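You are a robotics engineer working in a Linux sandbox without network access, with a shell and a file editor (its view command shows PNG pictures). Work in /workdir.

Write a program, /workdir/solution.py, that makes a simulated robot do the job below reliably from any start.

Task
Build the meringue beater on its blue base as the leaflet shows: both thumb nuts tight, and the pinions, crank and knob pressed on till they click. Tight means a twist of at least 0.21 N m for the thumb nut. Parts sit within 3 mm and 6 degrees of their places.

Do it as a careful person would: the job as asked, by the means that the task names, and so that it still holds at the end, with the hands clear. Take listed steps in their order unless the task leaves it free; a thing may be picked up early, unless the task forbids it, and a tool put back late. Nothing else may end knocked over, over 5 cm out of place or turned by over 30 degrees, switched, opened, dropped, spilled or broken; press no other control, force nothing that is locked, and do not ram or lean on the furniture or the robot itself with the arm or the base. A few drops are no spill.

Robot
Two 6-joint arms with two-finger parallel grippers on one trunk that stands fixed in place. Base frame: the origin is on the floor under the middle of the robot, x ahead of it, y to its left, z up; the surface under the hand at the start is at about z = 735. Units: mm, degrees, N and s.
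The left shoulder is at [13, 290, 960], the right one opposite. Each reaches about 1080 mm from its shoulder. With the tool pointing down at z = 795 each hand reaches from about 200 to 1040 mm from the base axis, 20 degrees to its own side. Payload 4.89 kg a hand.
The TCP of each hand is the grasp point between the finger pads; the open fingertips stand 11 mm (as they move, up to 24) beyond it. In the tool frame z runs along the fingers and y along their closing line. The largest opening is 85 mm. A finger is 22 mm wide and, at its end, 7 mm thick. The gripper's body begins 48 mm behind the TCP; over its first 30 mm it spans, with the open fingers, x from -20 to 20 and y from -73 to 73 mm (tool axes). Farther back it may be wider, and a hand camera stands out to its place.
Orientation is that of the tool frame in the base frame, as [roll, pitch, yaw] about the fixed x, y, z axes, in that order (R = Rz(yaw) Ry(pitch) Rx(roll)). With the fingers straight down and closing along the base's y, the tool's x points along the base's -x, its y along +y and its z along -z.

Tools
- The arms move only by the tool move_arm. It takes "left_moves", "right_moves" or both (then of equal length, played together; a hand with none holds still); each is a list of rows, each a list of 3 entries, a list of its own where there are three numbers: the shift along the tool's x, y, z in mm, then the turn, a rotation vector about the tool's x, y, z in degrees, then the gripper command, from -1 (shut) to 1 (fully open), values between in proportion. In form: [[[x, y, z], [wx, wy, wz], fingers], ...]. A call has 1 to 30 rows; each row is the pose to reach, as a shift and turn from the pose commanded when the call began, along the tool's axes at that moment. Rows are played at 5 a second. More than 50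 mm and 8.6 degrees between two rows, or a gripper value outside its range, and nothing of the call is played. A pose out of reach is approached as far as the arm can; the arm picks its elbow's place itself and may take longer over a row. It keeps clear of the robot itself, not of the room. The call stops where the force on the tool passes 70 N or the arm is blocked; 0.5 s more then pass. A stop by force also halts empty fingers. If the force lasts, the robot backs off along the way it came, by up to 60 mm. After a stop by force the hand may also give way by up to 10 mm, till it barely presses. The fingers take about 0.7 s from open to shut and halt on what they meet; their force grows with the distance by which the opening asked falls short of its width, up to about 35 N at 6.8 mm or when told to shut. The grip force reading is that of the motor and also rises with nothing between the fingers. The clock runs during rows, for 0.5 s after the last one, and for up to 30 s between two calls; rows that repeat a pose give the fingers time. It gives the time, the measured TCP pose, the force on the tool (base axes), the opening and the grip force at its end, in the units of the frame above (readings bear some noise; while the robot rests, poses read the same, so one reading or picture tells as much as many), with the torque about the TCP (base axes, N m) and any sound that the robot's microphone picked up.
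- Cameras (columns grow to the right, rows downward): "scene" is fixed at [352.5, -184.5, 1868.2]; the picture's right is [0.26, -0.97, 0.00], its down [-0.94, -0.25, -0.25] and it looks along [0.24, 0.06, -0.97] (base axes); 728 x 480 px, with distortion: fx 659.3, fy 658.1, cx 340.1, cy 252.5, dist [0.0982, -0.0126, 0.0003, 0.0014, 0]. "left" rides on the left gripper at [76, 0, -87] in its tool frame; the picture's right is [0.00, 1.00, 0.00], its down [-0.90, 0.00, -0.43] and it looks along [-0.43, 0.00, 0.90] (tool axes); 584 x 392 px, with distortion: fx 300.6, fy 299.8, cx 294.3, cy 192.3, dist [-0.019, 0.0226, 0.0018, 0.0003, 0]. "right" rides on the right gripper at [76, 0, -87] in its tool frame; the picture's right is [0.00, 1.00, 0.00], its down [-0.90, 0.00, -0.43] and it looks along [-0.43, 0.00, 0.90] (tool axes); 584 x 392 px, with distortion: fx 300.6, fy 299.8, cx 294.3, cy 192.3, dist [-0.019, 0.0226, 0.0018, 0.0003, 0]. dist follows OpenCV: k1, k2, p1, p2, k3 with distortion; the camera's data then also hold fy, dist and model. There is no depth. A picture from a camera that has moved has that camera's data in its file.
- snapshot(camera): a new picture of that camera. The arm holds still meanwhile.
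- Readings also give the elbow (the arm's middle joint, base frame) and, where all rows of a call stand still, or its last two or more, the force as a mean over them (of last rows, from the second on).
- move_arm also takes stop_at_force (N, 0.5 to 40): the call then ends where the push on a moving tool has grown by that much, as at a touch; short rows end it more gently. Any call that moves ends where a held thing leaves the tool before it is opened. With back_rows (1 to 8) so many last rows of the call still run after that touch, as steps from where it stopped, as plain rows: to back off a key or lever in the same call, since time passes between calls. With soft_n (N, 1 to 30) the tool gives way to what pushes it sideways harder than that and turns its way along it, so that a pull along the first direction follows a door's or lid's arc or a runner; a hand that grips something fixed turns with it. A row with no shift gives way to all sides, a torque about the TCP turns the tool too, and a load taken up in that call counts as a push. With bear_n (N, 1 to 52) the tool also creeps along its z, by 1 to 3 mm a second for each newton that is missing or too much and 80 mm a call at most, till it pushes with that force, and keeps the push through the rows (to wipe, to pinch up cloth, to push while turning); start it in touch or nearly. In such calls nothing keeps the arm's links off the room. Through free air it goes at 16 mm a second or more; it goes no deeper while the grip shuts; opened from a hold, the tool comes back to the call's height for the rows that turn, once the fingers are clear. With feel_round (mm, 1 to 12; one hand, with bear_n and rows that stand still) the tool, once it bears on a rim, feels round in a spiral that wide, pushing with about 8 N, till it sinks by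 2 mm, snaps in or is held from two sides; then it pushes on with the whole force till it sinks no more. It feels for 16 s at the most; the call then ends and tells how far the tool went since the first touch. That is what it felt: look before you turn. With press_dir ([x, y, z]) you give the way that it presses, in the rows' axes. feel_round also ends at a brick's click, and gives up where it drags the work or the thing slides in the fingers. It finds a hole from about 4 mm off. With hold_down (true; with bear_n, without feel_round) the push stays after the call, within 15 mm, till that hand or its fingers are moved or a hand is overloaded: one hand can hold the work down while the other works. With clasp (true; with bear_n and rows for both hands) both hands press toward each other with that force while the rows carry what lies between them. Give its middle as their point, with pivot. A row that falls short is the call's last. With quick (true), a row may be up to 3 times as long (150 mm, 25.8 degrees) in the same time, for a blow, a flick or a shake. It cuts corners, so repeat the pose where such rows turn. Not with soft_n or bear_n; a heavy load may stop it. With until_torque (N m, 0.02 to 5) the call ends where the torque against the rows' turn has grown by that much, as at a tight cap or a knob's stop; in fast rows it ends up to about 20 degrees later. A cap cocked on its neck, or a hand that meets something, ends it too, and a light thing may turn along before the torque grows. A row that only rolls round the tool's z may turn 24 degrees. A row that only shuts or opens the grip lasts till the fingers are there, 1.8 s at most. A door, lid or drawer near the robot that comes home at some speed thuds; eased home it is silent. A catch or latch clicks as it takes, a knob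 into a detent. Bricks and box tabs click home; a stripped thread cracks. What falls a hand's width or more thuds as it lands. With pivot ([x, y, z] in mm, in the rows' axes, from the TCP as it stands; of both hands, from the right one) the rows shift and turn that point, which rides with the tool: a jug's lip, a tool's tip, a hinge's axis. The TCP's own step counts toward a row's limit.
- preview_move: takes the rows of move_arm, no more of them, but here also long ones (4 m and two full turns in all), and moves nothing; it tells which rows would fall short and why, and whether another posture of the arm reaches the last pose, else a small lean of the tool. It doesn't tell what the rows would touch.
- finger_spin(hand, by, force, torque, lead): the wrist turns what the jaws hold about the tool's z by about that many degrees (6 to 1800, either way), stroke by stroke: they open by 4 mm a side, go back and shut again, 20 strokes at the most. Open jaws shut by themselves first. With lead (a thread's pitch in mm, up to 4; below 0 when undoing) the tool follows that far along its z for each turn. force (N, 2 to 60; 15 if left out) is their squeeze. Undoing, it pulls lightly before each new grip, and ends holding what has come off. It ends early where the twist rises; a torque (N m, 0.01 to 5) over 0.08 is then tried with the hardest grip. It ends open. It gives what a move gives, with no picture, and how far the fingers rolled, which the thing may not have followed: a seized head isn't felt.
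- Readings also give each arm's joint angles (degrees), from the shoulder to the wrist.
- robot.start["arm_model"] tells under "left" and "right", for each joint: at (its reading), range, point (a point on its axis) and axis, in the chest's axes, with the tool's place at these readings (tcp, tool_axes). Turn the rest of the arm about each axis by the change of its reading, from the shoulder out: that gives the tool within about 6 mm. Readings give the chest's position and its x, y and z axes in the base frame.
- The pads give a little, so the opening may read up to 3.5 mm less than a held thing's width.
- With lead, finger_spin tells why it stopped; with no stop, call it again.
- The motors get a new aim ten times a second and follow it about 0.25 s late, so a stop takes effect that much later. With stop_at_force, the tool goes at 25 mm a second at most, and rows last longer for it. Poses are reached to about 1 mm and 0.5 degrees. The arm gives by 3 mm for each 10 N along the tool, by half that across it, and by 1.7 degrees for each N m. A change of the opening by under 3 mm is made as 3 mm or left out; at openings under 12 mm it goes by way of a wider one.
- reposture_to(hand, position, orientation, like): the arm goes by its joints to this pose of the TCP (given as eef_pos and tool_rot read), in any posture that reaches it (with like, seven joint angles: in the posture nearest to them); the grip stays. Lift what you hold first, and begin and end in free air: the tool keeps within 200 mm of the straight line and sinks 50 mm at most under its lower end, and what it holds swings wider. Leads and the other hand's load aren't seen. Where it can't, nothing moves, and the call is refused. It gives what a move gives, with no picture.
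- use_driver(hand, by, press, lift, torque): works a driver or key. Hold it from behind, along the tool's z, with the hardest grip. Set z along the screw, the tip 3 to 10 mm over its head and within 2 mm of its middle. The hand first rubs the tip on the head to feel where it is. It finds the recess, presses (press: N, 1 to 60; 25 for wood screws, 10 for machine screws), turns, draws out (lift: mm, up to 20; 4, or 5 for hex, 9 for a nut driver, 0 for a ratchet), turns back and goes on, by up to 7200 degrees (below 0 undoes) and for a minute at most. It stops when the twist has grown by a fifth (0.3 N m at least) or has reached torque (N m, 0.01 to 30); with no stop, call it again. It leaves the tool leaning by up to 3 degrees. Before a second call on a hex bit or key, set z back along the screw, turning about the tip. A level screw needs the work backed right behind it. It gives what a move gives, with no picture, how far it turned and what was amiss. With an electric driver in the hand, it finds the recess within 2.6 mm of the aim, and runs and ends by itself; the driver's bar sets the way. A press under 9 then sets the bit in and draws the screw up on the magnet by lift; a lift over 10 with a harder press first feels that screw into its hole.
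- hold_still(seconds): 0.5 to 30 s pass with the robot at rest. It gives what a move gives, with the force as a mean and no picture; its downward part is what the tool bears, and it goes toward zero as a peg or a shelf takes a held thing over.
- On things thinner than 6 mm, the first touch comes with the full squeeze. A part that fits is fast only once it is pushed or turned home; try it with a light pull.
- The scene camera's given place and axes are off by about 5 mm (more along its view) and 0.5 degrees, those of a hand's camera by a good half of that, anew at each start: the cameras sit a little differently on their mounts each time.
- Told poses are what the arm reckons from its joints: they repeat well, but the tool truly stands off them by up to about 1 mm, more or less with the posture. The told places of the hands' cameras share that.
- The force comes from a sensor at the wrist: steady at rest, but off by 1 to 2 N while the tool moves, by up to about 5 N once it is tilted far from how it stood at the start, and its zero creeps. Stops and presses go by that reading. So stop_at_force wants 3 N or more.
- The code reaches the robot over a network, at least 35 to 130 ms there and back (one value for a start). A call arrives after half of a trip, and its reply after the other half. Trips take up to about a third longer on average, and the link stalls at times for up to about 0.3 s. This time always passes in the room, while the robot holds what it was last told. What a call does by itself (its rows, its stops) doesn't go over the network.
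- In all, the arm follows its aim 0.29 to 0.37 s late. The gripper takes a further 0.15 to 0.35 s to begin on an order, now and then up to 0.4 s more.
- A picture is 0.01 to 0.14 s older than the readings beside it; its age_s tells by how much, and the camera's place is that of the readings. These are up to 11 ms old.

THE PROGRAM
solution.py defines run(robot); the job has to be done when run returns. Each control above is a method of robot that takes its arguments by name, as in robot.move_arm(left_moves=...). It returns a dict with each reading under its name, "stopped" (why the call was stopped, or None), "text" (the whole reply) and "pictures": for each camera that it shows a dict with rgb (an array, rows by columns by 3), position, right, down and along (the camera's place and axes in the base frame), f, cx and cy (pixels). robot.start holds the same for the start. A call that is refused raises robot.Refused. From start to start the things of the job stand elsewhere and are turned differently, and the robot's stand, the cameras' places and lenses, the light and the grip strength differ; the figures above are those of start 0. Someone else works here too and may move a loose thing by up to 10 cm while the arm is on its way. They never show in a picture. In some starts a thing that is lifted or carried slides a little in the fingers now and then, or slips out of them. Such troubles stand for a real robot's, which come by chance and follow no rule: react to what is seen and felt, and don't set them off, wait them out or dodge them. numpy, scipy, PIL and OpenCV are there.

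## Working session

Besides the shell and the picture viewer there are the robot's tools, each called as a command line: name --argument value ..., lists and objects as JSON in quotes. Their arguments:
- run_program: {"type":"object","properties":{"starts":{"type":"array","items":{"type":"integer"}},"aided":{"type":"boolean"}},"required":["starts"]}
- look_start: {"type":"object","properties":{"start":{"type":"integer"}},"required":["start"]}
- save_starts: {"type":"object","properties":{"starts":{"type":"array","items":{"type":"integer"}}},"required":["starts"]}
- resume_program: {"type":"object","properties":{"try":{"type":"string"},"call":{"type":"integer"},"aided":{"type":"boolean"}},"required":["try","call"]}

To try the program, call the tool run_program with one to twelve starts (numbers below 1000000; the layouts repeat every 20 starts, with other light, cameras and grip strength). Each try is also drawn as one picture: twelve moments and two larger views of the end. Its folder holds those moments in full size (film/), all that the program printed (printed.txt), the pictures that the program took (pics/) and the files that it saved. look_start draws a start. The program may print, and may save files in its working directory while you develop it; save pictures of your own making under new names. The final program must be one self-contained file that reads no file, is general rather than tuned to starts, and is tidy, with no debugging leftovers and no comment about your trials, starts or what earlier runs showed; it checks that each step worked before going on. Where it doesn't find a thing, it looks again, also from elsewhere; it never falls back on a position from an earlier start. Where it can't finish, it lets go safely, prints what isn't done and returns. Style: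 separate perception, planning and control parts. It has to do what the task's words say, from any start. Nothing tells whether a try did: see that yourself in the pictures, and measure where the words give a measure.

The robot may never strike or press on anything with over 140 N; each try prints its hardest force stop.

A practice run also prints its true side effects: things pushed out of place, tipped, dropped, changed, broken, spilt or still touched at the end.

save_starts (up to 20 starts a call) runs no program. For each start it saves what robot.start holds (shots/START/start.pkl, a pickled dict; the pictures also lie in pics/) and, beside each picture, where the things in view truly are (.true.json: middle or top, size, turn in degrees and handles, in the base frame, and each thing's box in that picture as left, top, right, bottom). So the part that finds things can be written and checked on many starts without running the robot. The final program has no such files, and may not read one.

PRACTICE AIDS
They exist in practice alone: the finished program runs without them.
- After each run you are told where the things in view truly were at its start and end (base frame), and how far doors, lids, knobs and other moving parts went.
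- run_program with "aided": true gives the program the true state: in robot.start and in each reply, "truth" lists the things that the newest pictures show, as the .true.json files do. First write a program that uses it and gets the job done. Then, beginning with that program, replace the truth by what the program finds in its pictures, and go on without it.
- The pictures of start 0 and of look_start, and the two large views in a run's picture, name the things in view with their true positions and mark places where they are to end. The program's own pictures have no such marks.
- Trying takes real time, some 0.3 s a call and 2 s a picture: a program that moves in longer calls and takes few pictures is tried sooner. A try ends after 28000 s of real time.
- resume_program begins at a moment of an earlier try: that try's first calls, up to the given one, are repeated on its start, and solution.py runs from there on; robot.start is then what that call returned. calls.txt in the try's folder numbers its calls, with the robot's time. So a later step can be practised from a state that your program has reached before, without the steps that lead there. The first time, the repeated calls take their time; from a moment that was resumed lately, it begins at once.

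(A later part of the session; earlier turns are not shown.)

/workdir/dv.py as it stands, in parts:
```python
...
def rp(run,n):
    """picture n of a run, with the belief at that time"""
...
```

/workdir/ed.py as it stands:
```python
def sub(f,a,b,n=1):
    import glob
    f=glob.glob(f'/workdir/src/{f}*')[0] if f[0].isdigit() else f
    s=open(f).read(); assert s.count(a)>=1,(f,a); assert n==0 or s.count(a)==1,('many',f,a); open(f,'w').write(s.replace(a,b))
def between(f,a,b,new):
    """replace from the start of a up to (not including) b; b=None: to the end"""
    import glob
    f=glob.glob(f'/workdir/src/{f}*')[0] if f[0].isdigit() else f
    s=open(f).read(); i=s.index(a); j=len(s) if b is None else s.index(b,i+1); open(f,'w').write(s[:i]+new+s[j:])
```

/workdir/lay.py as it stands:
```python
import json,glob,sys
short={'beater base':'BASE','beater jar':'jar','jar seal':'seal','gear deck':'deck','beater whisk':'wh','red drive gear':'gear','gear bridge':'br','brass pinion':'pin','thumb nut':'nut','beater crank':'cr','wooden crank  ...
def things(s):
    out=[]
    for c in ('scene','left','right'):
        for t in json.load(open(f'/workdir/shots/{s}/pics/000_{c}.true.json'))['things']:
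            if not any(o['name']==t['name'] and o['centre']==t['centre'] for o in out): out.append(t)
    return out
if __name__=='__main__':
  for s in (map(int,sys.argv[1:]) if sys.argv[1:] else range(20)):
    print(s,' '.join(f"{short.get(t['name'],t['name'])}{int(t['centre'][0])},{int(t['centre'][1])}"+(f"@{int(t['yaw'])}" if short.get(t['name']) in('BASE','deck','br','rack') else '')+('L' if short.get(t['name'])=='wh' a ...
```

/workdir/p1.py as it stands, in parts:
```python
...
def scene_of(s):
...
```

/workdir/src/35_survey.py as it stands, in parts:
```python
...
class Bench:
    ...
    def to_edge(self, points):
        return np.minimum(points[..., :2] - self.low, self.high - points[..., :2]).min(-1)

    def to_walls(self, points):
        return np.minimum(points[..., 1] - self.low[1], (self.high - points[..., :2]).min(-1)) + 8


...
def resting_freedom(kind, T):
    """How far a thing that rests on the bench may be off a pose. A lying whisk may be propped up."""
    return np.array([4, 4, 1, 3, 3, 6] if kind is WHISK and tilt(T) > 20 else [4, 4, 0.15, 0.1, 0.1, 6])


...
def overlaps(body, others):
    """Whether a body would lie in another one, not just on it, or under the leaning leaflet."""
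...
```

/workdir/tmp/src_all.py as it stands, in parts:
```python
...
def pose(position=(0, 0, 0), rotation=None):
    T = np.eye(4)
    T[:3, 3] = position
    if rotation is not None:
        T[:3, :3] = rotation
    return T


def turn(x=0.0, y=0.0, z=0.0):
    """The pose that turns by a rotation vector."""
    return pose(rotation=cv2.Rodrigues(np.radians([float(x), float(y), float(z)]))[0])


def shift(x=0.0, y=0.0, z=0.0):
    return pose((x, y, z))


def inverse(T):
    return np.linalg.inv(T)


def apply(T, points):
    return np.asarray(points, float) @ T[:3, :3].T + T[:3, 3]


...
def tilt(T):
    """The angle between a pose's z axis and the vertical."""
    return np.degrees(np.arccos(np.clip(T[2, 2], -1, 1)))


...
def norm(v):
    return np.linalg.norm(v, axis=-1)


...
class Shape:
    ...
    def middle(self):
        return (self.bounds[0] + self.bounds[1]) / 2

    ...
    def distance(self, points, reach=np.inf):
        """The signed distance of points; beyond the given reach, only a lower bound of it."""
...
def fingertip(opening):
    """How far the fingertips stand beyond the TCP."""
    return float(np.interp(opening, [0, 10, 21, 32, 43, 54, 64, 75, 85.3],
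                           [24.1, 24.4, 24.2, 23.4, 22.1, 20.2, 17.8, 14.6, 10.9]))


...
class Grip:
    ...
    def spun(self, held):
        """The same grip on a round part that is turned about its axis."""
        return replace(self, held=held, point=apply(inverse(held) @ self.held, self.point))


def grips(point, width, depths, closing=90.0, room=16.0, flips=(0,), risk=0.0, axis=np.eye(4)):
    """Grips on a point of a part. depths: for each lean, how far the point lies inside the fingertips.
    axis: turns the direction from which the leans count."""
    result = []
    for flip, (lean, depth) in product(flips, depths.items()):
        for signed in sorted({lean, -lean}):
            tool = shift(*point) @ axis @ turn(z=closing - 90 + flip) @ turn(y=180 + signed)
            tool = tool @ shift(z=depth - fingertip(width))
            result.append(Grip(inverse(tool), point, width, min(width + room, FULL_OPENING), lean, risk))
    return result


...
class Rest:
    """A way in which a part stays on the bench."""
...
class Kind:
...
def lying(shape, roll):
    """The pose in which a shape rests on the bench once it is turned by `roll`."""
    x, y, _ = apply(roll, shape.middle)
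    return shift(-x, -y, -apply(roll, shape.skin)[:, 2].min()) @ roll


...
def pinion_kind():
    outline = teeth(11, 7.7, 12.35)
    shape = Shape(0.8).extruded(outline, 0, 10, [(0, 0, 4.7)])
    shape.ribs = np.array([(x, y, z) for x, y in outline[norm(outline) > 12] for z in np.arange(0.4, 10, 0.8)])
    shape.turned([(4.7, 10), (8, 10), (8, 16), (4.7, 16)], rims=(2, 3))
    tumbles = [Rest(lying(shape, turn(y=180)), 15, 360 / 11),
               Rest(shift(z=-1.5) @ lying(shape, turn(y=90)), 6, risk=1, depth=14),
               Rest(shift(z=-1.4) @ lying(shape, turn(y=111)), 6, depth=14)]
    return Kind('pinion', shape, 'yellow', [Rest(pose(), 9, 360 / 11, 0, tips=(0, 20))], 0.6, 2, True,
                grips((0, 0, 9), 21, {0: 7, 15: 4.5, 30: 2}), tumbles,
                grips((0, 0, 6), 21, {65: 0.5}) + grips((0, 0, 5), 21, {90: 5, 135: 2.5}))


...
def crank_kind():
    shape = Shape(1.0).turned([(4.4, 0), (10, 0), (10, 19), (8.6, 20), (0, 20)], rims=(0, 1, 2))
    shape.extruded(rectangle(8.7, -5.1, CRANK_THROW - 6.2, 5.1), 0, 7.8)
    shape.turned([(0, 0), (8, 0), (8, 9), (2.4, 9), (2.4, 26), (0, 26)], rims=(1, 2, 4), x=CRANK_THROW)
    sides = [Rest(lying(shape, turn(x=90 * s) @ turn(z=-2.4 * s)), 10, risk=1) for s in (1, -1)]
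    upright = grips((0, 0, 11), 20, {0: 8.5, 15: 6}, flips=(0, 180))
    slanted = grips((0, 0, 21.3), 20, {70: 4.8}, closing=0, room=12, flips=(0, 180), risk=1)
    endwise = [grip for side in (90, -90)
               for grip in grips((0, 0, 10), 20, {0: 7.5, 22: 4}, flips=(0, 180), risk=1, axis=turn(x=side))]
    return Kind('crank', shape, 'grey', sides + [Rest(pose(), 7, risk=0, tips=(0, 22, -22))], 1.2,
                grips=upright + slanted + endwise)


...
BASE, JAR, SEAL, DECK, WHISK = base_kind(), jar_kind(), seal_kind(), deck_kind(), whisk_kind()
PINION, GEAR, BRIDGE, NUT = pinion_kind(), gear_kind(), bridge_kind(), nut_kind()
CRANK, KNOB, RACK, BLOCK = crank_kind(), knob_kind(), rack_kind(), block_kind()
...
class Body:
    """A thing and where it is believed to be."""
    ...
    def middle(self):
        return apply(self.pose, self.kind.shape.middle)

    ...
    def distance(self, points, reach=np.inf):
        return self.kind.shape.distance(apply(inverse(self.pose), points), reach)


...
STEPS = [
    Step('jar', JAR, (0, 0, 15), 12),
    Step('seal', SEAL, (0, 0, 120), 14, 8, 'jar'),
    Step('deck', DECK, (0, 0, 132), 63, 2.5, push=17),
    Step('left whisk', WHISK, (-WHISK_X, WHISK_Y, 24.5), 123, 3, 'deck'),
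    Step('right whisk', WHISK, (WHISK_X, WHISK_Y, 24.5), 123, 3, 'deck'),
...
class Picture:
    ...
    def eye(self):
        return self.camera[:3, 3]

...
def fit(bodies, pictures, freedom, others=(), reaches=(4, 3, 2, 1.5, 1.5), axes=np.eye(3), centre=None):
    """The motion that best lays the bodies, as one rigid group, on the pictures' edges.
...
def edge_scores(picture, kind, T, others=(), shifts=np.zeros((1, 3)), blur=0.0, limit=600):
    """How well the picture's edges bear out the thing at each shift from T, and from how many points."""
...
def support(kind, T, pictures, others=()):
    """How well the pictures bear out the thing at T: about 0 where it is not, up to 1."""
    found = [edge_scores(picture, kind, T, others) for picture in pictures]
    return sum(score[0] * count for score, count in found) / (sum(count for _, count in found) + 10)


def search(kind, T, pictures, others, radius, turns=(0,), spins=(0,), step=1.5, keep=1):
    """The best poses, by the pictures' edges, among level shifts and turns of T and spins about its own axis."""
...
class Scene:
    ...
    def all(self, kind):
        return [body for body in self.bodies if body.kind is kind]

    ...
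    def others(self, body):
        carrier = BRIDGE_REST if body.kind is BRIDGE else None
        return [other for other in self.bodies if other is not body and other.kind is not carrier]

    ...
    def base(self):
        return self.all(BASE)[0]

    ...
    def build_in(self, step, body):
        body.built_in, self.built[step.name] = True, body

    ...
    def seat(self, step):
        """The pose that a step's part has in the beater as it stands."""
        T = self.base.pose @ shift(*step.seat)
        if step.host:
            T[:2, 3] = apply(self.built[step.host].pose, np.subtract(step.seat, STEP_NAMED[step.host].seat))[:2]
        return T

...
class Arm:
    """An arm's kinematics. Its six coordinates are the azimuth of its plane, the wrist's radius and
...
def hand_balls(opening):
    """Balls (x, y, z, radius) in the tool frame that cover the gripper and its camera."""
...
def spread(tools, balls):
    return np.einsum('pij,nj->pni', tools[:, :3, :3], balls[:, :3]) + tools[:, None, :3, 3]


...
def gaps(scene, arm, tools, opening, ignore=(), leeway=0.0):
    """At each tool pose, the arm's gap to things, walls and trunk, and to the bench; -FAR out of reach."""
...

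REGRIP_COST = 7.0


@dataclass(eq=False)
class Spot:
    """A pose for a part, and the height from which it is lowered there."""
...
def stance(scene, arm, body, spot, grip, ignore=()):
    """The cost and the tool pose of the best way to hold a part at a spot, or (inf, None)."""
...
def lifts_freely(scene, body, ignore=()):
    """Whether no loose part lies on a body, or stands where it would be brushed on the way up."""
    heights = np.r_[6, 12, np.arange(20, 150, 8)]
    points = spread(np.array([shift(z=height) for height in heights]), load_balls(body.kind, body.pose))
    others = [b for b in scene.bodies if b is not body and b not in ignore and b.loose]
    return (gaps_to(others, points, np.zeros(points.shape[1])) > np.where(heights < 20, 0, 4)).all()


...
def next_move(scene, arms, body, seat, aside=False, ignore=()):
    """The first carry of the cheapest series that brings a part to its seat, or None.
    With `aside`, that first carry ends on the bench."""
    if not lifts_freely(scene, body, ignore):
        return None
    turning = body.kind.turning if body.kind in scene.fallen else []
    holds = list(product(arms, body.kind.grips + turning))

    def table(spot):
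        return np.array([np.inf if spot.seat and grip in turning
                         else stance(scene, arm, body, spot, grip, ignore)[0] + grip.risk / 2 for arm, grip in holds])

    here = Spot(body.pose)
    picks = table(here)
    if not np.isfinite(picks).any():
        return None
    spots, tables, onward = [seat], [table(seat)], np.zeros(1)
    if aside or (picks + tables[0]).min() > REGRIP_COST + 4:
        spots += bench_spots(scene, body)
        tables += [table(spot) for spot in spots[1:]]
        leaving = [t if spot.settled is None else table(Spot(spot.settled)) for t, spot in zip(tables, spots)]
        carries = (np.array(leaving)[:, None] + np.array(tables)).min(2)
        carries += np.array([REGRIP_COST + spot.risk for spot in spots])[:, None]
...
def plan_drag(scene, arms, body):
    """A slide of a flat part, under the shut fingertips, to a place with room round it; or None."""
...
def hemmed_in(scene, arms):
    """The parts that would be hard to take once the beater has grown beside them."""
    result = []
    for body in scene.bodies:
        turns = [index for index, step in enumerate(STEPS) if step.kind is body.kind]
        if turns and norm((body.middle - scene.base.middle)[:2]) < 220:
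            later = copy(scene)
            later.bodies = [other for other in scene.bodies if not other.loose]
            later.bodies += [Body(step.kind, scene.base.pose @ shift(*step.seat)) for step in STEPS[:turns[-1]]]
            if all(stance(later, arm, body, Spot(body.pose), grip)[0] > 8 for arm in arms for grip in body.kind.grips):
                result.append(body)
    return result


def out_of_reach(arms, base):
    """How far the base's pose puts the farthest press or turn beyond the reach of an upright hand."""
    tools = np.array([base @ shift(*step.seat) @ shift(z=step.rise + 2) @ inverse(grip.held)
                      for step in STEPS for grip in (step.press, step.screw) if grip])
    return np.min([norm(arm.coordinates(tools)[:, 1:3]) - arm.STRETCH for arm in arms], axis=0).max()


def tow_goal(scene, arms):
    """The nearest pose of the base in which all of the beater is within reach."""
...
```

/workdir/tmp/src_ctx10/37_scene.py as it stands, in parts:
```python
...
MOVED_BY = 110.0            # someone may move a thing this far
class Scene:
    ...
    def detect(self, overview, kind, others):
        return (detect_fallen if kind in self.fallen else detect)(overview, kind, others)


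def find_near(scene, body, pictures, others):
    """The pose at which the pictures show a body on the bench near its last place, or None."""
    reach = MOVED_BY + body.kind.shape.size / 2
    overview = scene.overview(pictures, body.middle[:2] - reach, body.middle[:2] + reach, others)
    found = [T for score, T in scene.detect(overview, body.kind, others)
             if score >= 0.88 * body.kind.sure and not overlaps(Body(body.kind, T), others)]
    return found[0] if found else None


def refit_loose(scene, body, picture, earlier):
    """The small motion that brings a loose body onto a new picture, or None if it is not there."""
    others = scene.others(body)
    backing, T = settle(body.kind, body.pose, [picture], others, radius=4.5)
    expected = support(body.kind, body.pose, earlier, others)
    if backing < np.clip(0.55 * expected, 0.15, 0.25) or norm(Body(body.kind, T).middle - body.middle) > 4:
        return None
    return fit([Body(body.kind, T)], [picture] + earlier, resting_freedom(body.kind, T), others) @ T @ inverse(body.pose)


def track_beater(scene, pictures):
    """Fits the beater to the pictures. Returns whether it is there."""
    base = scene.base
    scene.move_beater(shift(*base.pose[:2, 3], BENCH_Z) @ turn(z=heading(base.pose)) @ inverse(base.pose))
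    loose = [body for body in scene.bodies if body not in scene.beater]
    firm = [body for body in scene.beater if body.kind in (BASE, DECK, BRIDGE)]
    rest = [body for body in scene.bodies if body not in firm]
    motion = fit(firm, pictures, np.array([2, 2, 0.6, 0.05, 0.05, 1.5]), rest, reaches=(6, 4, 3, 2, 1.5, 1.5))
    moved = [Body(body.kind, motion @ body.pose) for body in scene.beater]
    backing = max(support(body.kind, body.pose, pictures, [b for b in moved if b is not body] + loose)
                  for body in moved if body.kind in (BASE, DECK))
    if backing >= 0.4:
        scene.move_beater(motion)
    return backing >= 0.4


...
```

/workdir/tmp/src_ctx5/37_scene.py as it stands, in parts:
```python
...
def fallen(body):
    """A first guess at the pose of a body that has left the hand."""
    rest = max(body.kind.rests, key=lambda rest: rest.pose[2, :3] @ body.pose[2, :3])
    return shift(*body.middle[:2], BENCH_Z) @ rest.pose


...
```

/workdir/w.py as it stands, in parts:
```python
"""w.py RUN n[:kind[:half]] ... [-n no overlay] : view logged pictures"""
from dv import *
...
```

```bash
cd /workdir && python3 w.py 024_start200 153 024_start212 110 024_start219 103; python3 - <<'E'
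from dv import *
for r,n in (('024_start200',153),('024_start212',110),('024_start219',103)):
    v=rp(r,n); sc=v.scene
    print(r,[(b.kind.name,round(support(b.kind,b.pose,[v],sc.others(b)),2),edge_scores(v,b.kind,b.pose,sc.others(b))[1]) for b in sc.beater if b.kind in (BASE,DECK,BRIDGE,NUT,CRANK,GEAR,SEAL)])
E
```

```text
024_start200 [('base', np.float64(0.0), 0), ('seal', np.float64(0.0), 0), ('deck', np.float64(0.0), 0), ('gear', np.float64(0.0), 0), ('bridge', np.float64(0.26), 68), ('nut', np.float64(0.0), 0), ('nut', np.float64(0.41), 166), ('crank', np.float64(0.3), 341)]
024_start212 [('base', np.float64(0.0), 0), ('seal', np.float64(0.0), 0), ('deck', np.float64(0.33), 41), ('gear', np.float64(0.15), 50), ('bridge', np.float64(0.74), 244), ('nut', np.float64(0.32), 107), ('nut', np.float64(0.67), 164), ('crank', np.float64(0.47), 334)]
024_start219 [('base', np.float64(0.0), 0), ('seal', np.float64(0.0), 0), ('deck', np.float64(0.2), 12), ('gear', np.float64(0.02), 24), ('bridge', np.float64(0.27), 181), ('nut', np.float64(0.35), 100), ('nut', np.float64(0.2), 159), ('crank', np.float64(0.19), 335)]
```

View /workdir/tmp/a.png

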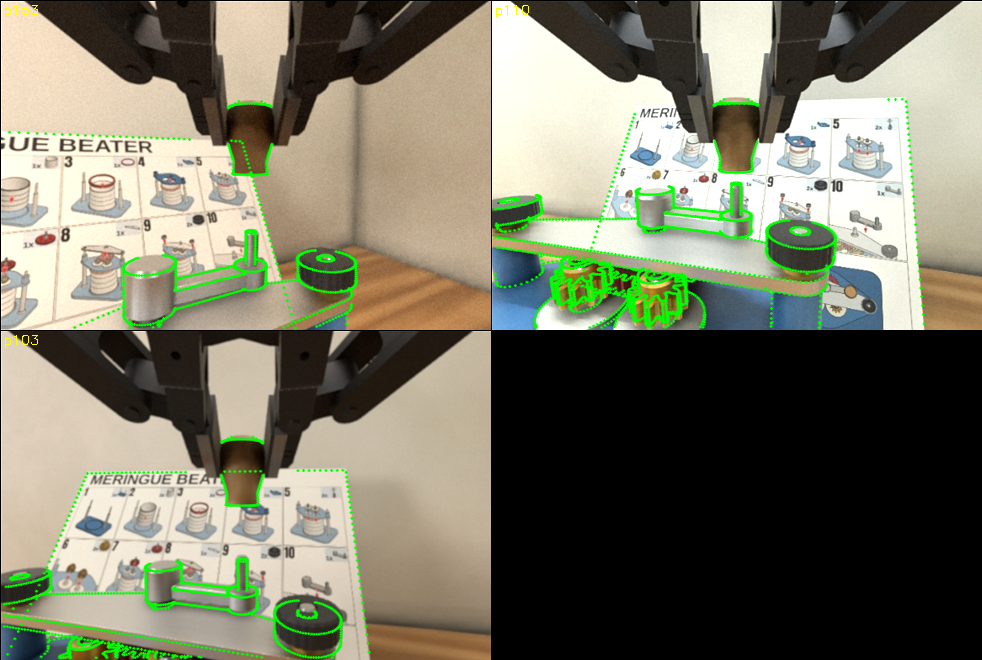

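```bash
cd /workdir && cat p1.py; cat all2.sh; cat src/36_fallen.py; cat t8.py | head -c 2500
```

```text
from dv import *
import sys
from lay import things
NAMES={'base':'beater base','jar':'beater jar','seal':'jar seal','deck':'gear deck','whisk':'beater whisk','gear':'red drive gear','bridge':'gear bridge','pinion':'brass pinion','nut':'thumb nut','crank':'beater crank','knob':'wooden crank knob'}
def scene_of(s):
    lo,hi,B=pickle.load(open(f'tmp/scene{s}.pkl','rb')); sc=Scene(); sc.bench=Bench(lo,hi)
    V=survey_views(s); tr=[x for v in V for x in v.truth]
    for n,T in B:
        b=Body(KINDS[n],T)
        if n in NAMES:
            t=min([x for x in tr if x['name']==NAMES[n]],key=lambda x:norm(b.middle[:2]-x['centre'][:2]))
            if norm(b.middle[:2]-t['centre'][:2])>30:
                if n=='whisk': b.pose=shift(878,35,739)@turn(z=-42)@WHISK.rests[2].pose
                else: b.pose=shift(*(t['centre'][:2]-b.middle[:2]))@b.pose
        sc.bodies.append(b); b.built_in=n=='base'
    ev=front_evidence(sc.base,V,sc.others(sc.base))
    if ev<0: sc.base.pose=sc.base.pose@turn(z=180)
    t=[x for x in tr if x['name']=='beater base'][0]
    return sc,f"ev {abs(ev):.2f} yawerr {wrap(heading(sc.base.pose)-t['yaw']):.0f}"
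if __name__=='__main__':
  arms=[Arm(1),Arm(-1)]
  for s in map(int,sys.argv[1:]):
    sc,out=scene_of(s); out=''; t0=time.time(); at={a:shift(300,450*a.side,1080)@turn(y=180) for a in arms}
    if out_of_reach(arms,sc.base.pose)>0:
        goal=tow_goal(sc,arms); m=plan_tow(sc,arms,goal); out+=f' tow{(goal-sc.base.pose)[:2,3]} {m and m.grip.point}'; sc.base.pose=goal
    for b in hemmed_in(sc,arms):
        m=move_aside(sc,arms,b); out+=f' EARLY {b.kind.name} '+(f'{m.grip.lean}c{m.cost:.0f}' if m else 'NONE')
        if m: b.pose=m.spot.pose
    for st in STEPS:
        for k in range(4):
            t=time.time(); m=plan_step(sc,arms,st); t=time.time()-t
            if m is None:
                out+=f' [{st.name}: NONE]'; b=[b for b in sc.all(st.kind) if not b.built_in][0]; b.pose=sc.seat(st); b.built_in=True; sc.built[st.name]=b; break
            b=m.body; g=m.grip; c,place=stance(sc,m.arm,b,m.spot,g)
            vp=viewpoints(sc,m.arm,b.middle,130+.55*b.kind.shape.size,ignore=[b])
            r1=vp and ROUTE(sc,m.arm,at[m.arm],vp[0][1],85.2); r2=vp and ROUTE(sc,m.arm,vp[0][1],m.pick@shift(z=-60),g.opening)
            up=shift(z=20)@m.pick; hov=shift(z=m.spot.rise+35)@place; hov=m.arm.tools(m.arm.drawn_in(m.arm.coordinates(hov[None])))[0]
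            r3=ROUTE(sc,m.arm,up,hov,g.width,b,g.held)
            at[m.arm]=place@shift(z=-60)
            flag=''.join(n for n,r in zip('abc',(r1,r2,r3)) if not r)
            if flag or g.lean or m.cost>11.5 or not m.spot.seat: out+=f" {b.kind.name}{'' if m.spot.seat else '>bench'}:{'LR'[m.arm.side<0]}{g.lean}c{m.cost:.0f}"+('!'+flag if flag else '')
            b.pose=place@g.held if m.spot.settled is None else m.spot.settled
            if m.spot.seat:
                sc.build_in(st,b); g=st.press or st.screw
                if g and not plan_hold(sc,arms,st,[g]): out+=f' NOFINISH {st.name}'
                break
    print(s,f'{time.time()-t0:.0f}s',out,flush=True)
python3 $1 0 1 2 3 4 5 6 7 8 9 > tmp/o1.txt 2>&1 &
python3 $1 10 11 12 13 14 15 16 17 18 19 > tmp/o2.txt 2>&1; wait; cat tmp/o1.txt tmp/o2.txt
# ----------------------------------------------------------------------------
# Perception, part 3: finding a part that has fallen
# ----------------------------------------------------------------------------


def coloured_points(overview, kind, others):
    """Points of the space over an overview, outside the known bodies, that show a kind's colour."""
    spans = [np.arange(0, length, 5.0) for length in (*(4 * CELL * overview.blocks), 200)]
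    points = np.stack(np.meshgrid(*spans), -1).reshape(len(spans[1]), -1, 3) + (*overview.corner, BENCH_Z + 3)
    points = points[overview.colour_at(kind.colour, points) > 0.4]
    for other in others:
        points = points[other.distance(points, 2) > 2]
    return points


def coloured_poses(overview, kind, points):
    """Distinct poses, the best first, in which a thing's skin shows its colour. They are climbed to from random ones."""
    random, shape = np.random.default_rng(0), kind.shape
    skin = shape.skin[random.permutation(len(shape.skin))[:70]] - shape.middle

    def scores(turns, middles):
        placed = middles[:, None] + skin @ turns.transpose(0, 2, 1)
        return (overview.colour_at(kind.colour, placed) - (placed[..., 2] < BENCH_Z - 2)).mean(1)

    turns = Rotation.from_quat(random.normal(size=(6000, 4))).as_matrix()
    middles = random.choice(points, 6000) - (turns @ random.choice(skin, 6000)[..., None])[..., 0]
    best = np.argsort(-scores(turns, middles))[:120]
    for stride in shape.size * np.geomspace(0.12, 0.015, 9):
        steps = random.normal(size=(2, 120, 30, 3)) * (np.arange(30) > 0)[:, None] * stride
        turns = Rotation.from_rotvec(steps[0].reshape(-1, 3) * 2.5 / shape.size).as_matrix() @ turns[best].repeat(30, 0)
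        middles = middles[best].repeat(30, 0) + steps[1].reshape(-1, 3) / 2
        found = scores(turns, middles)
        best = found.reshape(120, 30).argmax(1) + 30 * np.arange(120)
    poses, axes = [], slice(2 if kind.round else 0, 3)
    for index in sorted(best, key=lambda index: -found[index]):
        T = pose(middles[index], turns[index])
        if all(norm((T - other)[:3, 3]) > shape.size / 4 or np.abs((T - other)[:3, axes]).max() > 0.2 for other in poses):
            poses.append(T)
    return [T @ shift(*-shape.middle) for T in poses]


def slanted(kind, T):
    """A pose, and those near it in which the thing lies aslant, with one side on something else."""
    low, high = kind.shape.bounds
    x, y = np.degrees(np.arcsin(np.minimum(15 / (high - low)[1::-1], 0.4)))
    floor = apply(T, kind.shape.skin)[:, 2].min()
    floor = floor if floor > BENCH_Z + 2 * PLATE_Z else BENCH_Z
    poses = [T @ about(kind.shape.middle, turn(*angles)) for angles in ((x, 0), (-x, 0), (0, y), (0, -y))]
    return [T] + [shift(z=floor - apply(guess, kind.shape.skin)[:, 2].min()) @ guess for guess in poses]


def fit_freely(kind, T, pictures, others):
    """The support and the pose near T that fit the pictures best. The support is docked for the freedom of
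    the fit, the more so the smaller the thing is, and where nothing is known to hold it up."""
    T = search(kind, T, pictures, others, 6)[0]
    T = fit([Body(kind, T)], pictures, np.array([4, 4, 5, 5, 5, 6]), others, (6, 4, 3, 2, 1.5, 1.5)) @ T
    skin = apply(T, kind.shape.skin)
    held_up = any(other.distance(skin, 3).min() < 2.5 for other in others)
    impossible = skin[:, 2].min() < BENCH_Z - 2 or overlaps(Body(kind, T), others)
    return support(kind, T, pictures, others) - (3 if held_up else 10) / kind.shape.size - impossible, T


def best_fit(kind, fits, pictures, others):
    """Of supports and poses, the likeness, support and pose that edges and colours bear out best."""
    return max(((likeness(kind, T, pictures, others), backing, T) for backing, T in fits),
               key=lambda option: option[0] / 2 + option[1])


def detect_anyhow(overview, kind, others):
    """The score and pose of a thing of this kind in any pose at all, if its edges clearly bear that out."""
    points = coloured_points(overview, kind, others)
    guesses = [(T, nearest_pictures(overview.pictures, Body(kind, T), others))
               for T in (coloured_poses(overview, kind, points)[:12] if len(points) else ())]
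    fits = [fit_freely(kind, T, pictures, others) for T, pictures in guesses if len(pictures) > 1]
    colour, backing, T = best_fit(kind, fits, overview.pictures, others) if fits else (0, 0, None)
    return [(colour + backing, T)] if backing > 0.38 else []


def borne(body, others):
    """Whether a body rests on the bench, or on or by a part of the beater."""
    floor = apply(body.pose, body.kind.shape.skin)[:, 2].min()
    under = np.array([[*body.middle[:2], floor - 3]])
    return floor < BENCH_Z + 2 or any(other.distance(under)[0] < body.kind.shape.size / 4
                                      for other in others if other.built_in)


def detect_landed(overview, kind, others):
    """Scores and poses of things that lie any way up on the bench or the beater, flat or aslant."""
    rough = [(score, Body(kind, T), rest) for rest in kind.landings for score, T in candidates(overview, kind, rest, 4)]
    rough = [item for item in rough if borne(item[1], others)]
    found = []
    while rough and len(found) < 4:
        score, first, _ = max(rough, key=lambda item: item[0])
        here = [item for item in rough if norm(item[1].middle - first.middle) < 10 + kind.shape.size / 3]
        rough = [item for item in rough if item not in here and item[0] > 0.25 * score]
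        pictures = nearest_pictures(overview.pictures, first, others)
        if pictures:
            fits = [settle(kind, body.pose, pictures, others, *doubts(kind, rest))
                    for _, body, rest in sorted(here, key=lambda item: -item[0])[:9]]
            fits = sorted(fits, key=lambda option: option[0] + likeness(kind, option[1], pictures, others) / 2)[-2:]
            fits += [fit_freely(kind, guess, pictures, others) for _, T in fits for guess in slanted(kind, T)]
            colour, backing, T = best_fit(kind, fits, pictures, others)
            backing = min(backing, support(kind, T, nearest_pictures(overview.pictures, Body(kind, T), others), others))
            found.append((min(score + 0.2 * bool(kind.marks), colour + 0.2, 6 * backing) + backing, T))
    return found


def detect_fallen(overview, kind, others):
    """Scores and poses, the best first, of things of a kind that has fallen."""
    found = [(score, T) for score, T in detect_landed(overview, kind, others) if not overlaps(Body(kind, T), others)]
    if kind.colour not in ('glass', 'rough') and all(score < kind.sure + 0.2 for score, _ in found):
        found += detect_anyhow(overview, kind, others)
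    return sorted(found, key=lambda item: -item[0])
from fc import *
arms=[Arm(1),Arm(-1)]
for k,run,n,st in [('gear','023_start183',88,7),('gear','023_start176',106,7),('whisk','023_start175',46,3),('seal','023_start179',27,1),('seal','023_start180',31,1),('seal','022_start163',25,1)]:
    kind=KINDS[k]; v=rp(run,n); t=min([t for t in v.truth if t['name']==NAMES[k]],key=lambda t:norm(v.scene.base.middle-t['centre'])); c=np.array(t['centre'],float)
    V,sc,others=setup(kind,run,n,c); r=detect_fallen(sc.overview(V,c[:2]-160,c[:2]+160,others),kind,others)
    out=' ; '.join(f'{s:.2f} e{norm(Body(kind,T).middle-c):.0f} t{tilt(T):.0f}' for s,T in r[:2])
    b=Body(kind,min(r,key=lambda x:norm(Body(kind,x[1]).middle-c))[1]); sc.bodies=others+[b]; st=STEPS[st]
    for i in range(4):
        m=next_move(sc,arms,b,Spot(sc.seat(st),st.rise,seat=True))
        if not m: out+=' NONE'; break
        g=m.grip.spun(inverse(m.pick)@b.pose); R=Router(sc,m.arm,g.width,b,g.held); a=R.lift_off(m.pick)
        goal=m.arm.nearest(shift(z=max(st.rise+22,205-st.seat[2]) if m.spot.seat else 45)@stance(sc,m.arm,b,m.spot,g)[1]); rows=R.rows(a,goal)
        out+=f' | lean{g.lean} w{g.width} c{m.cost:.0f} lift{(a-m.pick)[:2,3].round()} rows {rows and len(rows)}'
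        b.pose=m.spot.pose if m.spot.settled is None else m.spot.settled
        if m.spot.seat: break
    print(k,run[-3:],out,flush=True)
```

```bash
cd /workdir && python3 - <<'E'
from ed import *
sub('20','''flips=(0,), risk=0.0, axis=np.eye(4)):
    """Grips on a point of a part. depths: for each lean, how far the point lies inside the fingertips.
    axis: turns the direction from which the leans count."""''','''flips=(0,), risk=0.0, aside=0.0, axis=np.eye(4)):
    """Grips on a point of a part. depths: for each lean, how far the point lies inside the fingertips.
    aside: how far it lies toward a leaning pad's lower corner. axis: turns the direction from which the leans count."""''')
sub('20',"tool = tool @ shift(z=depth - fingertip(width))","tool = tool @ shift(np.sign(signed) * aside, 0, depth - fingertip(width))")
sub('20',"grips((0, 0, 9), 21, {0: 7, 15: 4.5, 30: 2}), tumbles,","grips((0, 0, 7), 21, {0: 5, 15: 4, 30: 3.1, 42: 2.4}, aside=5.5), tumbles,")
sub('20','''    return Kind('crank', shape, 'grey', sides + [Rest(pose(), 7, risk=0, tips=(0, 22, -22))], 1.2,
                grips=upright + slanted + endwise)''','''    return Kind('crank', shape, 'grey', sides + [Rest(pose(), 7, risk=0, tips=(0, 22, -22))], 1.2,
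                grips=upright + slanted + endwise, tumbles=[Rest(shift(z=-1) @ lying(shape, turn(y=189)), 18, depth=6)],
                turning=grips((23, 0, 4.5), 66, {90: 4, 127: 1}, closing=0, room=14, flips=(0, 180), aside=2.5))''')
sub('37','''    reach = MOVED_BY + body.kind.shape.size / 2
    overview = scene.overview(pictures, body.middle[:2] - reach, body.middle[:2] + reach, others)
    found = [T for score, T in scene.detect(overview, body.kind, others)
             if score >= 0.88 * body.kind.sure and not overlaps(Body(body.kind, T), others)]
    return found[0] if found else None
''','''    for reach in body.kind.shape.size / 2 + np.array([MOVED_BY, 30]):
        overview = scene.overview(pictures, body.middle[:2] - reach, body.middle[:2] + reach, others)
        for score, T in scene.detect(overview, body.kind, others):
            if score >= 0.88 * body.kind.sure and not overlaps(Body(body.kind, T), others):
                return T
    return None
''')
between('37','def refit_loose','def track_beater','''def refit_loose(scene, body, picture, earlier):
    """The small motion that brings a loose body onto a new picture, or None if it is not there."""
    kind, others = body.kind, scene.others(body)
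    motion = fit([body], [picture] + earlier, resting_freedom(kind, body.pose), others)
    T = fit([Body(kind, motion @ body.pose)], [picture], np.array([0.5, 0.5, 0.5, 0.1, 0.1, 0.5]), others, (3, 2, 1.5))
    backing = support(kind, T @ motion @ body.pose, [picture], others)
    return motion if backing > np.clip(0.4 * support(kind, body.pose, earlier, others), 0.1, 0.2) else None


''')
sub('37',"for body in moved if body.kind in (BASE, DECK))","for body in moved if body.kind in (BASE, DECK, BRIDGE, NUT))")
E
cat ed.py; sed -n '/def refit_loose/,/def track_beater/p' src/37_scene.py; tail -c 1300 dv.py
```

```text
def sub(f,a,b,n=1):
    import glob
    f=glob.glob(f'/workdir/src/{f}*')[0] if f[0].isdigit() else f
    s=open(f).read(); assert s.count(a)>=1,(f,a); assert n==0 or s.count(a)==1,('many',f,a); open(f,'w').write(s.replace(a,b))
def between(f,a,b,new):
    """replace from the start of a up to (not including) b; b=None: to the end"""
    import glob
    f=glob.glob(f'/workdir/src/{f}*')[0] if f[0].isdigit() else f
    s=open(f).read(); i=s.index(a); j=len(s) if b is None else s.index(b,i+1); open(f,'w').write(s[:i]+new+s[j:])
def refit_loose(scene, body, picture, earlier):
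    """The small motion that brings a loose body onto a new picture, or None if it is not there."""
    kind, others = body.kind, scene.others(body)
    motion = fit([body], [picture] + earlier, resting_freedom(kind, body.pose), others)
    T = fit([Body(kind, motion @ body.pose)], [picture], np.array([0.5, 0.5, 0.5, 0.1, 0.1, 0.5]), others, (3, 2, 1.5))
    backing = support(kind, T @ motion @ body.pose, [picture], others)
    return motion if backing > np.clip(0.4 * support(kind, body.pose, earlier, others), 0.1, 0.2) else None


def track_beater(scene, pictures):
),np.arange(area[3],area[1],-cell),indexing='ij'); P=np.dstack([x,y,np.full_like(x,735+level)]); out=[]
    for v in V:
        px=v.project(P); out.append(np.clip(v.sample(v.image,px)*v.contains(px)[...,None]*1.1,0,255).astype(np.uint8)[...,::-1])
    return out
KINDS={k.name:k for k in (BASE,JAR,SEAL,DECK,WHISK,PINION,GEAR,BRIDGE,NUT,CRANK,KNOB,RACK,BLOCK,BRIDGE_REST,LEAFLET)}
def saved_bodies(s): return [Body(KINDS[n],T) for n,T in pickle.load(open(f'/workdir/tmp/scene{s}.pkl','rb'))[2]]
def rp(run,n):
    """picture n of a run, with the belief at that time"""
    d=glob.glob(f'/workdir/runs/*{run}')[-1] if not run.startswith('/') else run
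    d=sorted(glob.glob(f'/workdir/runs/*{run}'))[-1]
    r=pickle.load(open(f'{d}/p{n:03d}.pkl','rb')); data=dict(r['data'],rgb=cv2.imdecode(r['png'],1))
    v=Picture(data,r['tool'],r['mount'],r['width']); v.name=f'p{n}'; v.truth=r['truth']; v.hand=r['hand']; v.held=r['held']; v.t=r['t']
    sc=Scene(); sc.bench=Bench(*r['bench']); sc.bodies=[Body(KINDS[k],T,b) for k,T,b in r['bodies']]; sc.built={k:sc.bodies[i] for k,i in r['built'].items()}
    v.scene=sc; v.load=None if r['load'] is None else sc.bodies[r['load']]
    return v
def ROUTE(sc,arm,a,b,opening,load=None,held=None): return Router(sc,arm,opening,load,held).rows(a,b)
route=ROUTE
```

```bash
cd /workdir && cat > rf.py <<'E'
from dv import *
import re,sys,collections
pos=collections.defaultdict(list); neg=collections.defaultdict(list); rng=np.random.default_rng(0)
for d in sorted(glob.glob('runs/024_*'))[int(sys.argv[1])::2]:
    for l in open(d+'/log.txt'):
        m=re.search(r'p(\d+) refit (None|\[.*?\] \[.*?\]) \[(.*?)\]',l)
        if not m: continue
        n=int(m[1]); v=rp(d[5:],n); sc=v.scene; c=np.array(m[3].split(),float)+(0,0,735)
        b=min(sc.bodies,key=lambda b:norm(b.pose[:3,3]-c)); E=[rp(d[5:],n-2),rp(d[5:],n-1)]; kind=b.kind; others=sc.others(b)
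        mo=fit([b],[v]+E,resting_freedom(kind,b.pose),others); P=mo@b.pose
        def back(P): return support(kind,fit([Body(kind,P)],[v],np.array([.5,.5,.5,.1,.1,.5]),others,(3,2,1.5))@P,[v],others)
        e=support(kind,b.pose,E,others); s=back(P); pos[kind.name].append(s)
        if s<np.clip(.4*e,.1,.2)+.06 or m[2]=='None' or norm(apply(mo,b.middle)-b.middle)>1.2: print(d[5:],n,kind.name,f'back {s:.2f} exp {e:.2f}',apply(mo,b.middle)-b.middle,m[2][:22])
        a=rng.uniform(0,6.28); r=kind.shape.size*.5+20; neg[kind.name].append(back(shift(r*np.cos(a),r*np.sin(a))@P))
for k in pos: print(k,len(pos[k]),np.sort(pos[k])[:3],'neg',np.sort(neg[k])[-3:])
E
(timeout 550 python3 rf.py 0 > tmp/o1.txt 2>&1 &  timeout 550 python3 rf.py 1 > tmp/o2.txt 2>&1; wait); cat tmp/o1.txt tmp/o2.txt | cut -c1-150 | head -70
```

```text
024_start200 88 whisk back 0.66 exp 0.58 [-0.44  0.21 -1.39] [-0.4  0.2 -1.4] [-0.3
024_start208 10 knob back 0.31 exp 0.37 [0.07 0.06 0.01] None
024_start208 13 knob back 0.28 exp 0.36 [0.   0.   0.03] None
024_start208 105 crank back 0.55 exp 0.49 [0.04 0.06 0.03] None
024_start216 40 whisk back 0.61 exp 0.55 [ 0.78 -0.17  1.64] [ 0.7 -0.2  1.6] [-0.2
jar 6 [0.4  0.42 0.42] neg [0.09 0.11 0.14]
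whisk 16 [0.54 0.57 0.58] neg [0.05 0.09 0.11]
seal 6 [0.82 0.85 0.86] neg [0.07 0.07 0.07]
deck 6 [0.81 0.82 0.82] neg [0.03 0.04 0.06]
pinion 12 [0.38 0.39 0.39] neg [0.   0.01 0.03]
gear 6 [0.32 0.34 0.35] neg [0.01 0.01 0.02]
bridge 6 [0.9  0.91 0.91] neg [0.03 0.04 0.04]
nut 12 [0.7  0.72 0.72] neg [0.03 0.03 0.04]
crank 16 [0.53 0.53 0.54] neg [0.02 0.04 0.06]
knob 11 [0.28 0.31 0.33] neg [0.01 0.01 0.02]
base 2 [0.73 0.75] neg [0.   0.21]
jar 6 [0.43 0.46 0.52] neg [0.11 0.12 0.14]
whisk 16 [0.56 0.56 0.6 ] neg [0.02 0.03 0.06]
seal 7 [0.83 0.83 0.84] neg [0.14 0.14 0.18]
deck 6 [0.78 0.8  0.81] neg [0.   0.04 0.04]
pinion 15 [0.36 0.39 0.39] neg [0.   0.01 0.02]
gear 5 [0.29 0.32 0.33] neg [0.01 0.01 0.02]
bridge 5 [0.87 0.9  0.9 ] neg [0.02 0.02 0.03]
nut 10 [0.69 0.7  0.7 ] neg [0.01 0.01 0.04]
crank 15 [0.45 0.5  0.51] neg [0.04 0.04 0.04]
knob 8 [0.44 0.48 0.49] neg [0.01 0.01 0.04]
base 2 [0.69 0.76] neg [0.   0.14]
```

```bash
cd /workdir && python3 - <<'E'
from ed import *
between('37','def refit_loose','def track_beater','''def refit_loose(scene, body, picture, earlier):
    """The small motion that brings a loose body onto a new picture, or None if it is not there."""
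    kind, others = body.kind, scene.others(body)
    motion = fit([body], [picture] + earlier, resting_freedom(kind, body.pose), others)
    T = motion @ body.pose
    T = fit([Body(kind, T)], [picture], np.array([0.5, 0.5, 0.5, 0.1, 0.1, 0.5]), others, (3, 2, 1.5)) @ T
    return motion if support(kind, T, [picture], others) > support(kind, body.pose, earlier, others) / 2 else None


''')
sub('20','''        return replace(self, held=held, point=apply(inverse(held) @ self.held, self.point))
''','''        return replace(self, held=held, point=apply(inverse(held) @ self.held, self.point))

    def cramped(self):
        """Forms of it for where there is little room: barely open, or with the edges of the pads."""
        return [replace(self, held=shift(x) @ self.held, opening=self.width + 7, risk=self.risk + 8) for x in (0, 6, -6)]
''')
sub('45','''    turning = body.kind.turning if body.kind in scene.fallen else []
    holds = list(product(arms, body.kind.grips + turning))

    def table(spot):
        return np.array([np.inf if spot.seat and grip in turning
                         else stance(scene, arm, body, spot, grip, ignore)[0] + grip.risk / 2 for arm, grip in holds])

    here = Spot(body.pose)
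    picks = table(here)
''','''    kind, here = body.kind, Spot(body.pose)
    holds = list(product(arms, kind.grips + (kind.turning if kind in scene.fallen else [])))

    def table(spot):
        return np.array([np.inf if spot.seat and grip not in kind.grips
                         else stance(scene, arm, body, spot, grip, ignore)[0] + grip.risk / 2 for arm, grip in holds])

    if table(here).min() > AWKWARD:
        holds += [(arm, form) for arm, grip in product(arms, kind.grips + kind.turning) for form in grip.cramped()
                  if np.isfinite(stance(scene, arm, body, here, form, ignore)[0])]
    picks = table(here)
''')
sub('45',"REGRIP_COST = 7.0\n","REGRIP_COST = 7.0\nAWKWARD = 8.0               # the cost of a stance with hardly any room or reach to spare\n")
sub('45',"grip)[0] > 8 for arm in arms for grip in body.kind.grips):","grip)[0] > AWKWARD\n                   for arm, grip in product(arms, body.kind.grips)):")
E
cat > t9.py <<'E'
from dv import *
arms=[Arm(1),Arm(-1)]
def chain(sc,b,st):
    out=''; t=time.time()
    for i in range(4):
        m=next_move(sc,arms,b,Spot(sc.base.pose@shift(*st.seat),st.rise,seat=True))
        if not m: out+=' NONE'; break
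        g=m.grip; out+=f' | lean{g.lean} w{g.width} o{g.opening} c{m.cost:.0f} tilt{tilt(m.spot.pose):.0f}'
        b.pose=m.spot.pose if m.spot.settled is None else m.spot.settled
        if m.spot.seat: break
    return out+f' {time.time()-t:.0f}s'
if __name__=='__main__':
    sc=rp('024_start208',23).scene; print(chain(sc,sc.all(KNOB)[0],STEPS[12]))
    sc=rp('024_start208',127).scene; print(chain(sc,sc.all(KNOB)[0],STEPS[12]))
    for n in (70,81,200):
        sc=rp('024_start211',n if n<200 else len(glob.glob('runs/024_start211/p*.pkl'))-1).scene; b=[b for b in sc.all(PINION) if b.loose][0]; print(b.middle,chain(sc,b,STEPS[6]))
    for n in (94,96,98,108,122,126,128,136,138,140,156,158):
        V=[rp('024_start215',k) for k in (n-1,n)]; sc=V[1].scene; sc.fallen.add(CRANK); b=sc.all(CRANK)[0]; o=sc.others(b)
        r=sc.detect(sc.overview(V,b.middle[:2]-150,b.middle[:2]+150,o),CRANK,o); print(n,[f'{s:.2f} t{tilt(T):.0f}' for s,T in r[:2]])
    b.pose=r[0][1]; print(chain(sc,b,STEPS[11]))
E
timeout 550 python3 t9.py 2>&1 | tail -30
```

```text
 NONE 4s
 NONE 5s
[ 992.54 -145.29  743.13]  | lean30 w21 o37.0 c16 tilt0 20s
[1000.37 -131.29  743.13]  | lean42 w21 o37.0 c23 tilt0 29s
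[1005.17 -124.95  743.14]  | lean42 w21 o28 c33 tilt20 | lean0 w21 o37.0 c6 tilt0 32s
94 ['1.23 t171', '0.47 t90']
96 ['1.61 t171']
98 ['1.50 t171', '0.44 t0']
108 ['1.51 t171', '0.41 t0']
122 ['1.40 t171', '0.44 t0']
126 ['1.38 t171', '1.06 t171']
128 ['1.40 t171', '0.16 t0']
136 ['1.44 t171']
138 ['1.50 t171']
140 ['1.46 t171']
156 ['1.35 t171', '1.00 t169']
158 ['1.54 t171', '0.51 t46']
 | lean127 w66 o73 c41 tilt90 | lean70 w20 o32 c18 tilt22 | lean0 w20 o36.0 c6 tilt0 37s
```

```bash
cd /workdir && python3 - <<'E'
from t9 import *
sc=rp('024_start208',23).scene; b=sc.all(KNOB)[0]; L=sc.all(LEAFLET)[0]
print(b.pose[:3].round(2),L.pose[:3].round(2), lifts_freely(sc,b), L.distance(apply(b.pose,KNOB.shape.skin)).min())
res=[]
for arm in arms:
  for g0 in KNOB.grips:
    for i,g in enumerate(g0.cramped()):
        tools=np.array([b.pose@turn(z=s) for s in range(0,360,5)])@inverse(g.held)
        a,be=gaps(sc,arm,tools,g.opening,[b]); k=np.minimum(a,be).argmax(); res.append((round(min(a[k],be[k]),1),round(a[k],1),round(be[k],1),g.lean,i,tools[k][:3,2].round(2)))
for r in sorted(res,key=lambda r:-r[0])[:6]: print(r)
for T in (CRANK.tumbles[0].pose,CRANK.rests[0].pose,CRANK.rests[1].pose):
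    print([ (g.lean,round(spread((shift(z=735)@T@inverse(g.held))[None],hand_balls(66))[0][:,2].min()-735,1)) for g in CRANK.turning if (T@inverse(g.held))[2,2]<-.4])
E
```

```text
[[  0.06  -0.91   0.42 944.27]
 [  0.13   0.42   0.9  -92.1 ]
 [ -0.99  -0.     0.15 744.05]] [[ -0.     0.5   -0.87 972.31]
 [ -1.    -0.     0.   -80.29]
 [ -0.     0.87   0.5  739.46]] True 7.407014400631074
(np.float64(-1.5), np.float64(-1.5), np.float64(0.9), 93, 2, array([ 0.08,  0.18, -0.98]))
(np.float64(-1.5), np.float64(-1.5), np.float64(0.9), 93, 1, array([ 0.08,  0.18, -0.98]))
(np.float64(-4.5), np.float64(-1.9), np.float64(-4.5), 105, 1, array([ 0.53,  0.18, -0.83]))
(np.float64(-4.5), np.float64(-1.9), np.float64(-4.5), 105, 2, array([ 0.53,  0.18, -0.83]))
(np.float64(-5.9), np.float64(-5.9), np.float64(1.3), 93, 1, array([ 0.16,  0.14, -0.98]))
(np.float64(-5.9), np.float64(-5.9), np.float64(1.3), 93, 2, array([ 0.16,  0.14, -0.98]))
[(127, np.float64(1.7)), (127, np.float64(1.7)), (127, np.float64(1.7)), (127, np.float64(1.7))]
[(90, np.float64(3.3)), (127, np.float64(1.4)), (90, np.float64(3.3)), (127, np.float64(1.4))]
[(90, np.float64(3.3)), (127, np.float64(1.4)), (90, np.float64(3.3)), (127, np.float64(1.4))]
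```

```bash
cd /workdir && cat > mc.py <<'E'
from p1 import *
import collections
arms=[Arm(1),Arm(-1)]
def stages(s):
    sc,_=scene_of(s)
    if sc.bench.low[0]<230: sc.bench.low[0]=235
    if out_of_reach(arms,sc.base.pose)>0: sc.base.pose=tow_goal(sc,arms)
    for st in STEPS:
        b=max([b for b in sc.all(st.kind) if b.loose],key=lambda b:-b.middle[0])
        yield sc,st,b
        b.pose=sc.seat(st); sc.build_in(st,b)
def pickable(sc,b,gs,ignore=()):
    return lifts_freely(sc,b,ignore) and any(np.isfinite(stance(sc,a,b,Spot(b.pose),g,ignore)[0]) for g in gs for a in arms)
if __name__=='__main__':
  cnt=collections.Counter(); bad=[]
  for s in map(int,sys.argv[1:]):
    rng=np.random.default_rng(s)
    for sc,st,b in stages(s):
        T0=b.pose; k=b.kind
        for mode in 'mmmfff':
            for _ in range(30):
                a=rng.uniform(0,6.283); r=rng.uniform(50,100) if mode=='m' else rng.uniform(0,150); c=Body(k,T0).middle
                if mode=='m': T=shift(r*np.cos(a),r*np.sin(a))@T0
                else:
                    rs=[x for x in k.rests+k.tumbles if (x.risk or 0)<3 and x.pose[2,3]!=16]
                    T=shift(c[0]+r*np.cos(a),c[1]+r*np.sin(a),735)@turn(z=rng.uniform(0,360))@rs[rng.integers(len(rs))].pose
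                if mode=='m' and k is BRIDGE: T=shift(z=735-T[2,3])@T
                P=apply(T,k.shape.skin); o=[x for x in sc.bodies if x is not b]
                if min(x.distance(P).min() for x in o)>1 and sc.bench.to_edge(P).min()>2 and not overlaps(Body(k,T),o): break
            b.pose=T; gs=k.grips+(k.turning if mode=='f' else []); cr=[f for g in k.grips+k.turning for f in g.cramped()]
            res='ok' if pickable(sc,b,gs) else 'cramped' if pickable(sc,b,cr) else 'blocker' if pickable(sc,b,gs+cr,[x for x in o if x.loose]) else 'drag' if plan_drag(sc,arms,b) else 'NONE'
            cnt[mode,res]+=1
            if res=='NONE':
                near=sorted((round(x.distance(P).min()),x.kind.name) for x in o if not x.loose)[:2]
                print(s,mode,k.name,b.middle[:2].round(),f't{tilt(T):.0f}',near,'wall',round(sc.bench.to_walls(P).min()),flush=True)
                bad.append((s,st.name,T))
        b.pose=T0
  print(dict(cnt)); pickle.dump(bad,open(f'tmp/bad{sys.argv[1]}.pkl','wb'))
E
timeout 570 sh all2.sh mc.py 2>&1 | cut -c1-200 | tail -90
```

```text
0 f gear [ 446. -507.] t129 [(145, 'bridge rest'), (235, 'block')] wall 106
1 m nut [ 912. -131.] t0 [(1, 'leaflet'), (71, 'base')] wall 217
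1 f nut [908.   3.] t90 [(8, 'leaflet'), (76, 'base')] wall 225
4 f knob [614.  39.] t82 [(7, 'base'), (48, 'jar')] wall 414
7 f crank [ 596. -142.] t171 [(34, 'base'), (78, 'block')] wall 509
8 f crank [ 469. -419.] t171 [(195, 'block'), (260, 'bridge rest')] wall 237
8 m knob [881.  31.] t81 [(8, 'base'), (73, 'jar')] wall 295
8 m knob [918.  20.] t81 [(17, 'base'), (36, 'leaflet')] wall 257
8 f knob [931.  12.] t82 [(30, 'leaflet'), (33, 'base')] wall 252
8 f knob [948. -78.] t82 [(12, 'leaflet'), (48, 'base')] wall 233
{('m', 'ok'): 363, ('f', 'ok'): 361, ('f', 'blocker'): 10, ('f', 'cramped'): 12, ('f', 'NONE'): 7, ('m', 'cramped'): 15, ('m', 'blocker'): 8, ('m', 'NONE'): 3, ('m', 'drag'): 1}
10 f whisk [960. 199.] t87 [(67, 'leaflet'), (172, 'rack')] wall 17
11 m pinion [ 930. -216.] t0 [(4, 'base'), (66, 'jar')] wall 300
11 f pinion [ 942. -190.] t0 [(8, 'base'), (55, 'jar')] wall 287
11 f knob [928. -10.] t82 [(1, 'base'), (66, 'jar')] wall 295
12 m pinion [762.   6.] t0 [(6, 'base'), (40, 'jar')] wall 269
15 f knob [ 680. -123.] t82 [(4, 'base'), (38, 'bridge rest')] wall 445
16 m nut [ 864. -114.] t0 [(10, 'base'), (32, 'jar')] wall 265
16 m nut [909. -82.] t0 [(2, 'leaflet'), (55, 'base')] wall 221
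16 f nut [907. -79.] t90 [(9, 'leaflet'), (58, 'base')] wall 227
18 f crank [ 825. -460.] t0 [(62, 'bridge rest'), (230, 'block')] wall 150
18 f crank [ 722. -559.] t90 [(134, 'bridge rest'), (277, 'block')] wall 39
18 f crank [ 800. -519.] t90 [(90, 'bridge rest'), (252, 'block')] wall 80
19 f deck [ 668. -478.] t0 [(13, 'bridge rest'), (194, 'block')] wall 104
19 f crank [ 427. -267.] t171 [(64, 'block'), (137, 'bridge rest')] wall 345
{('m', 'ok'): 364, ('f', 'ok'): 352, ('f', 'NONE'): 10, ('m', 'cramped'): 15, ('m', 'blocker'): 6, ('m', 'NONE'): 4, ('f', 'blocker'): 16, ('f', 'cramped'): 12, ('m', 'drag'): 1}
```

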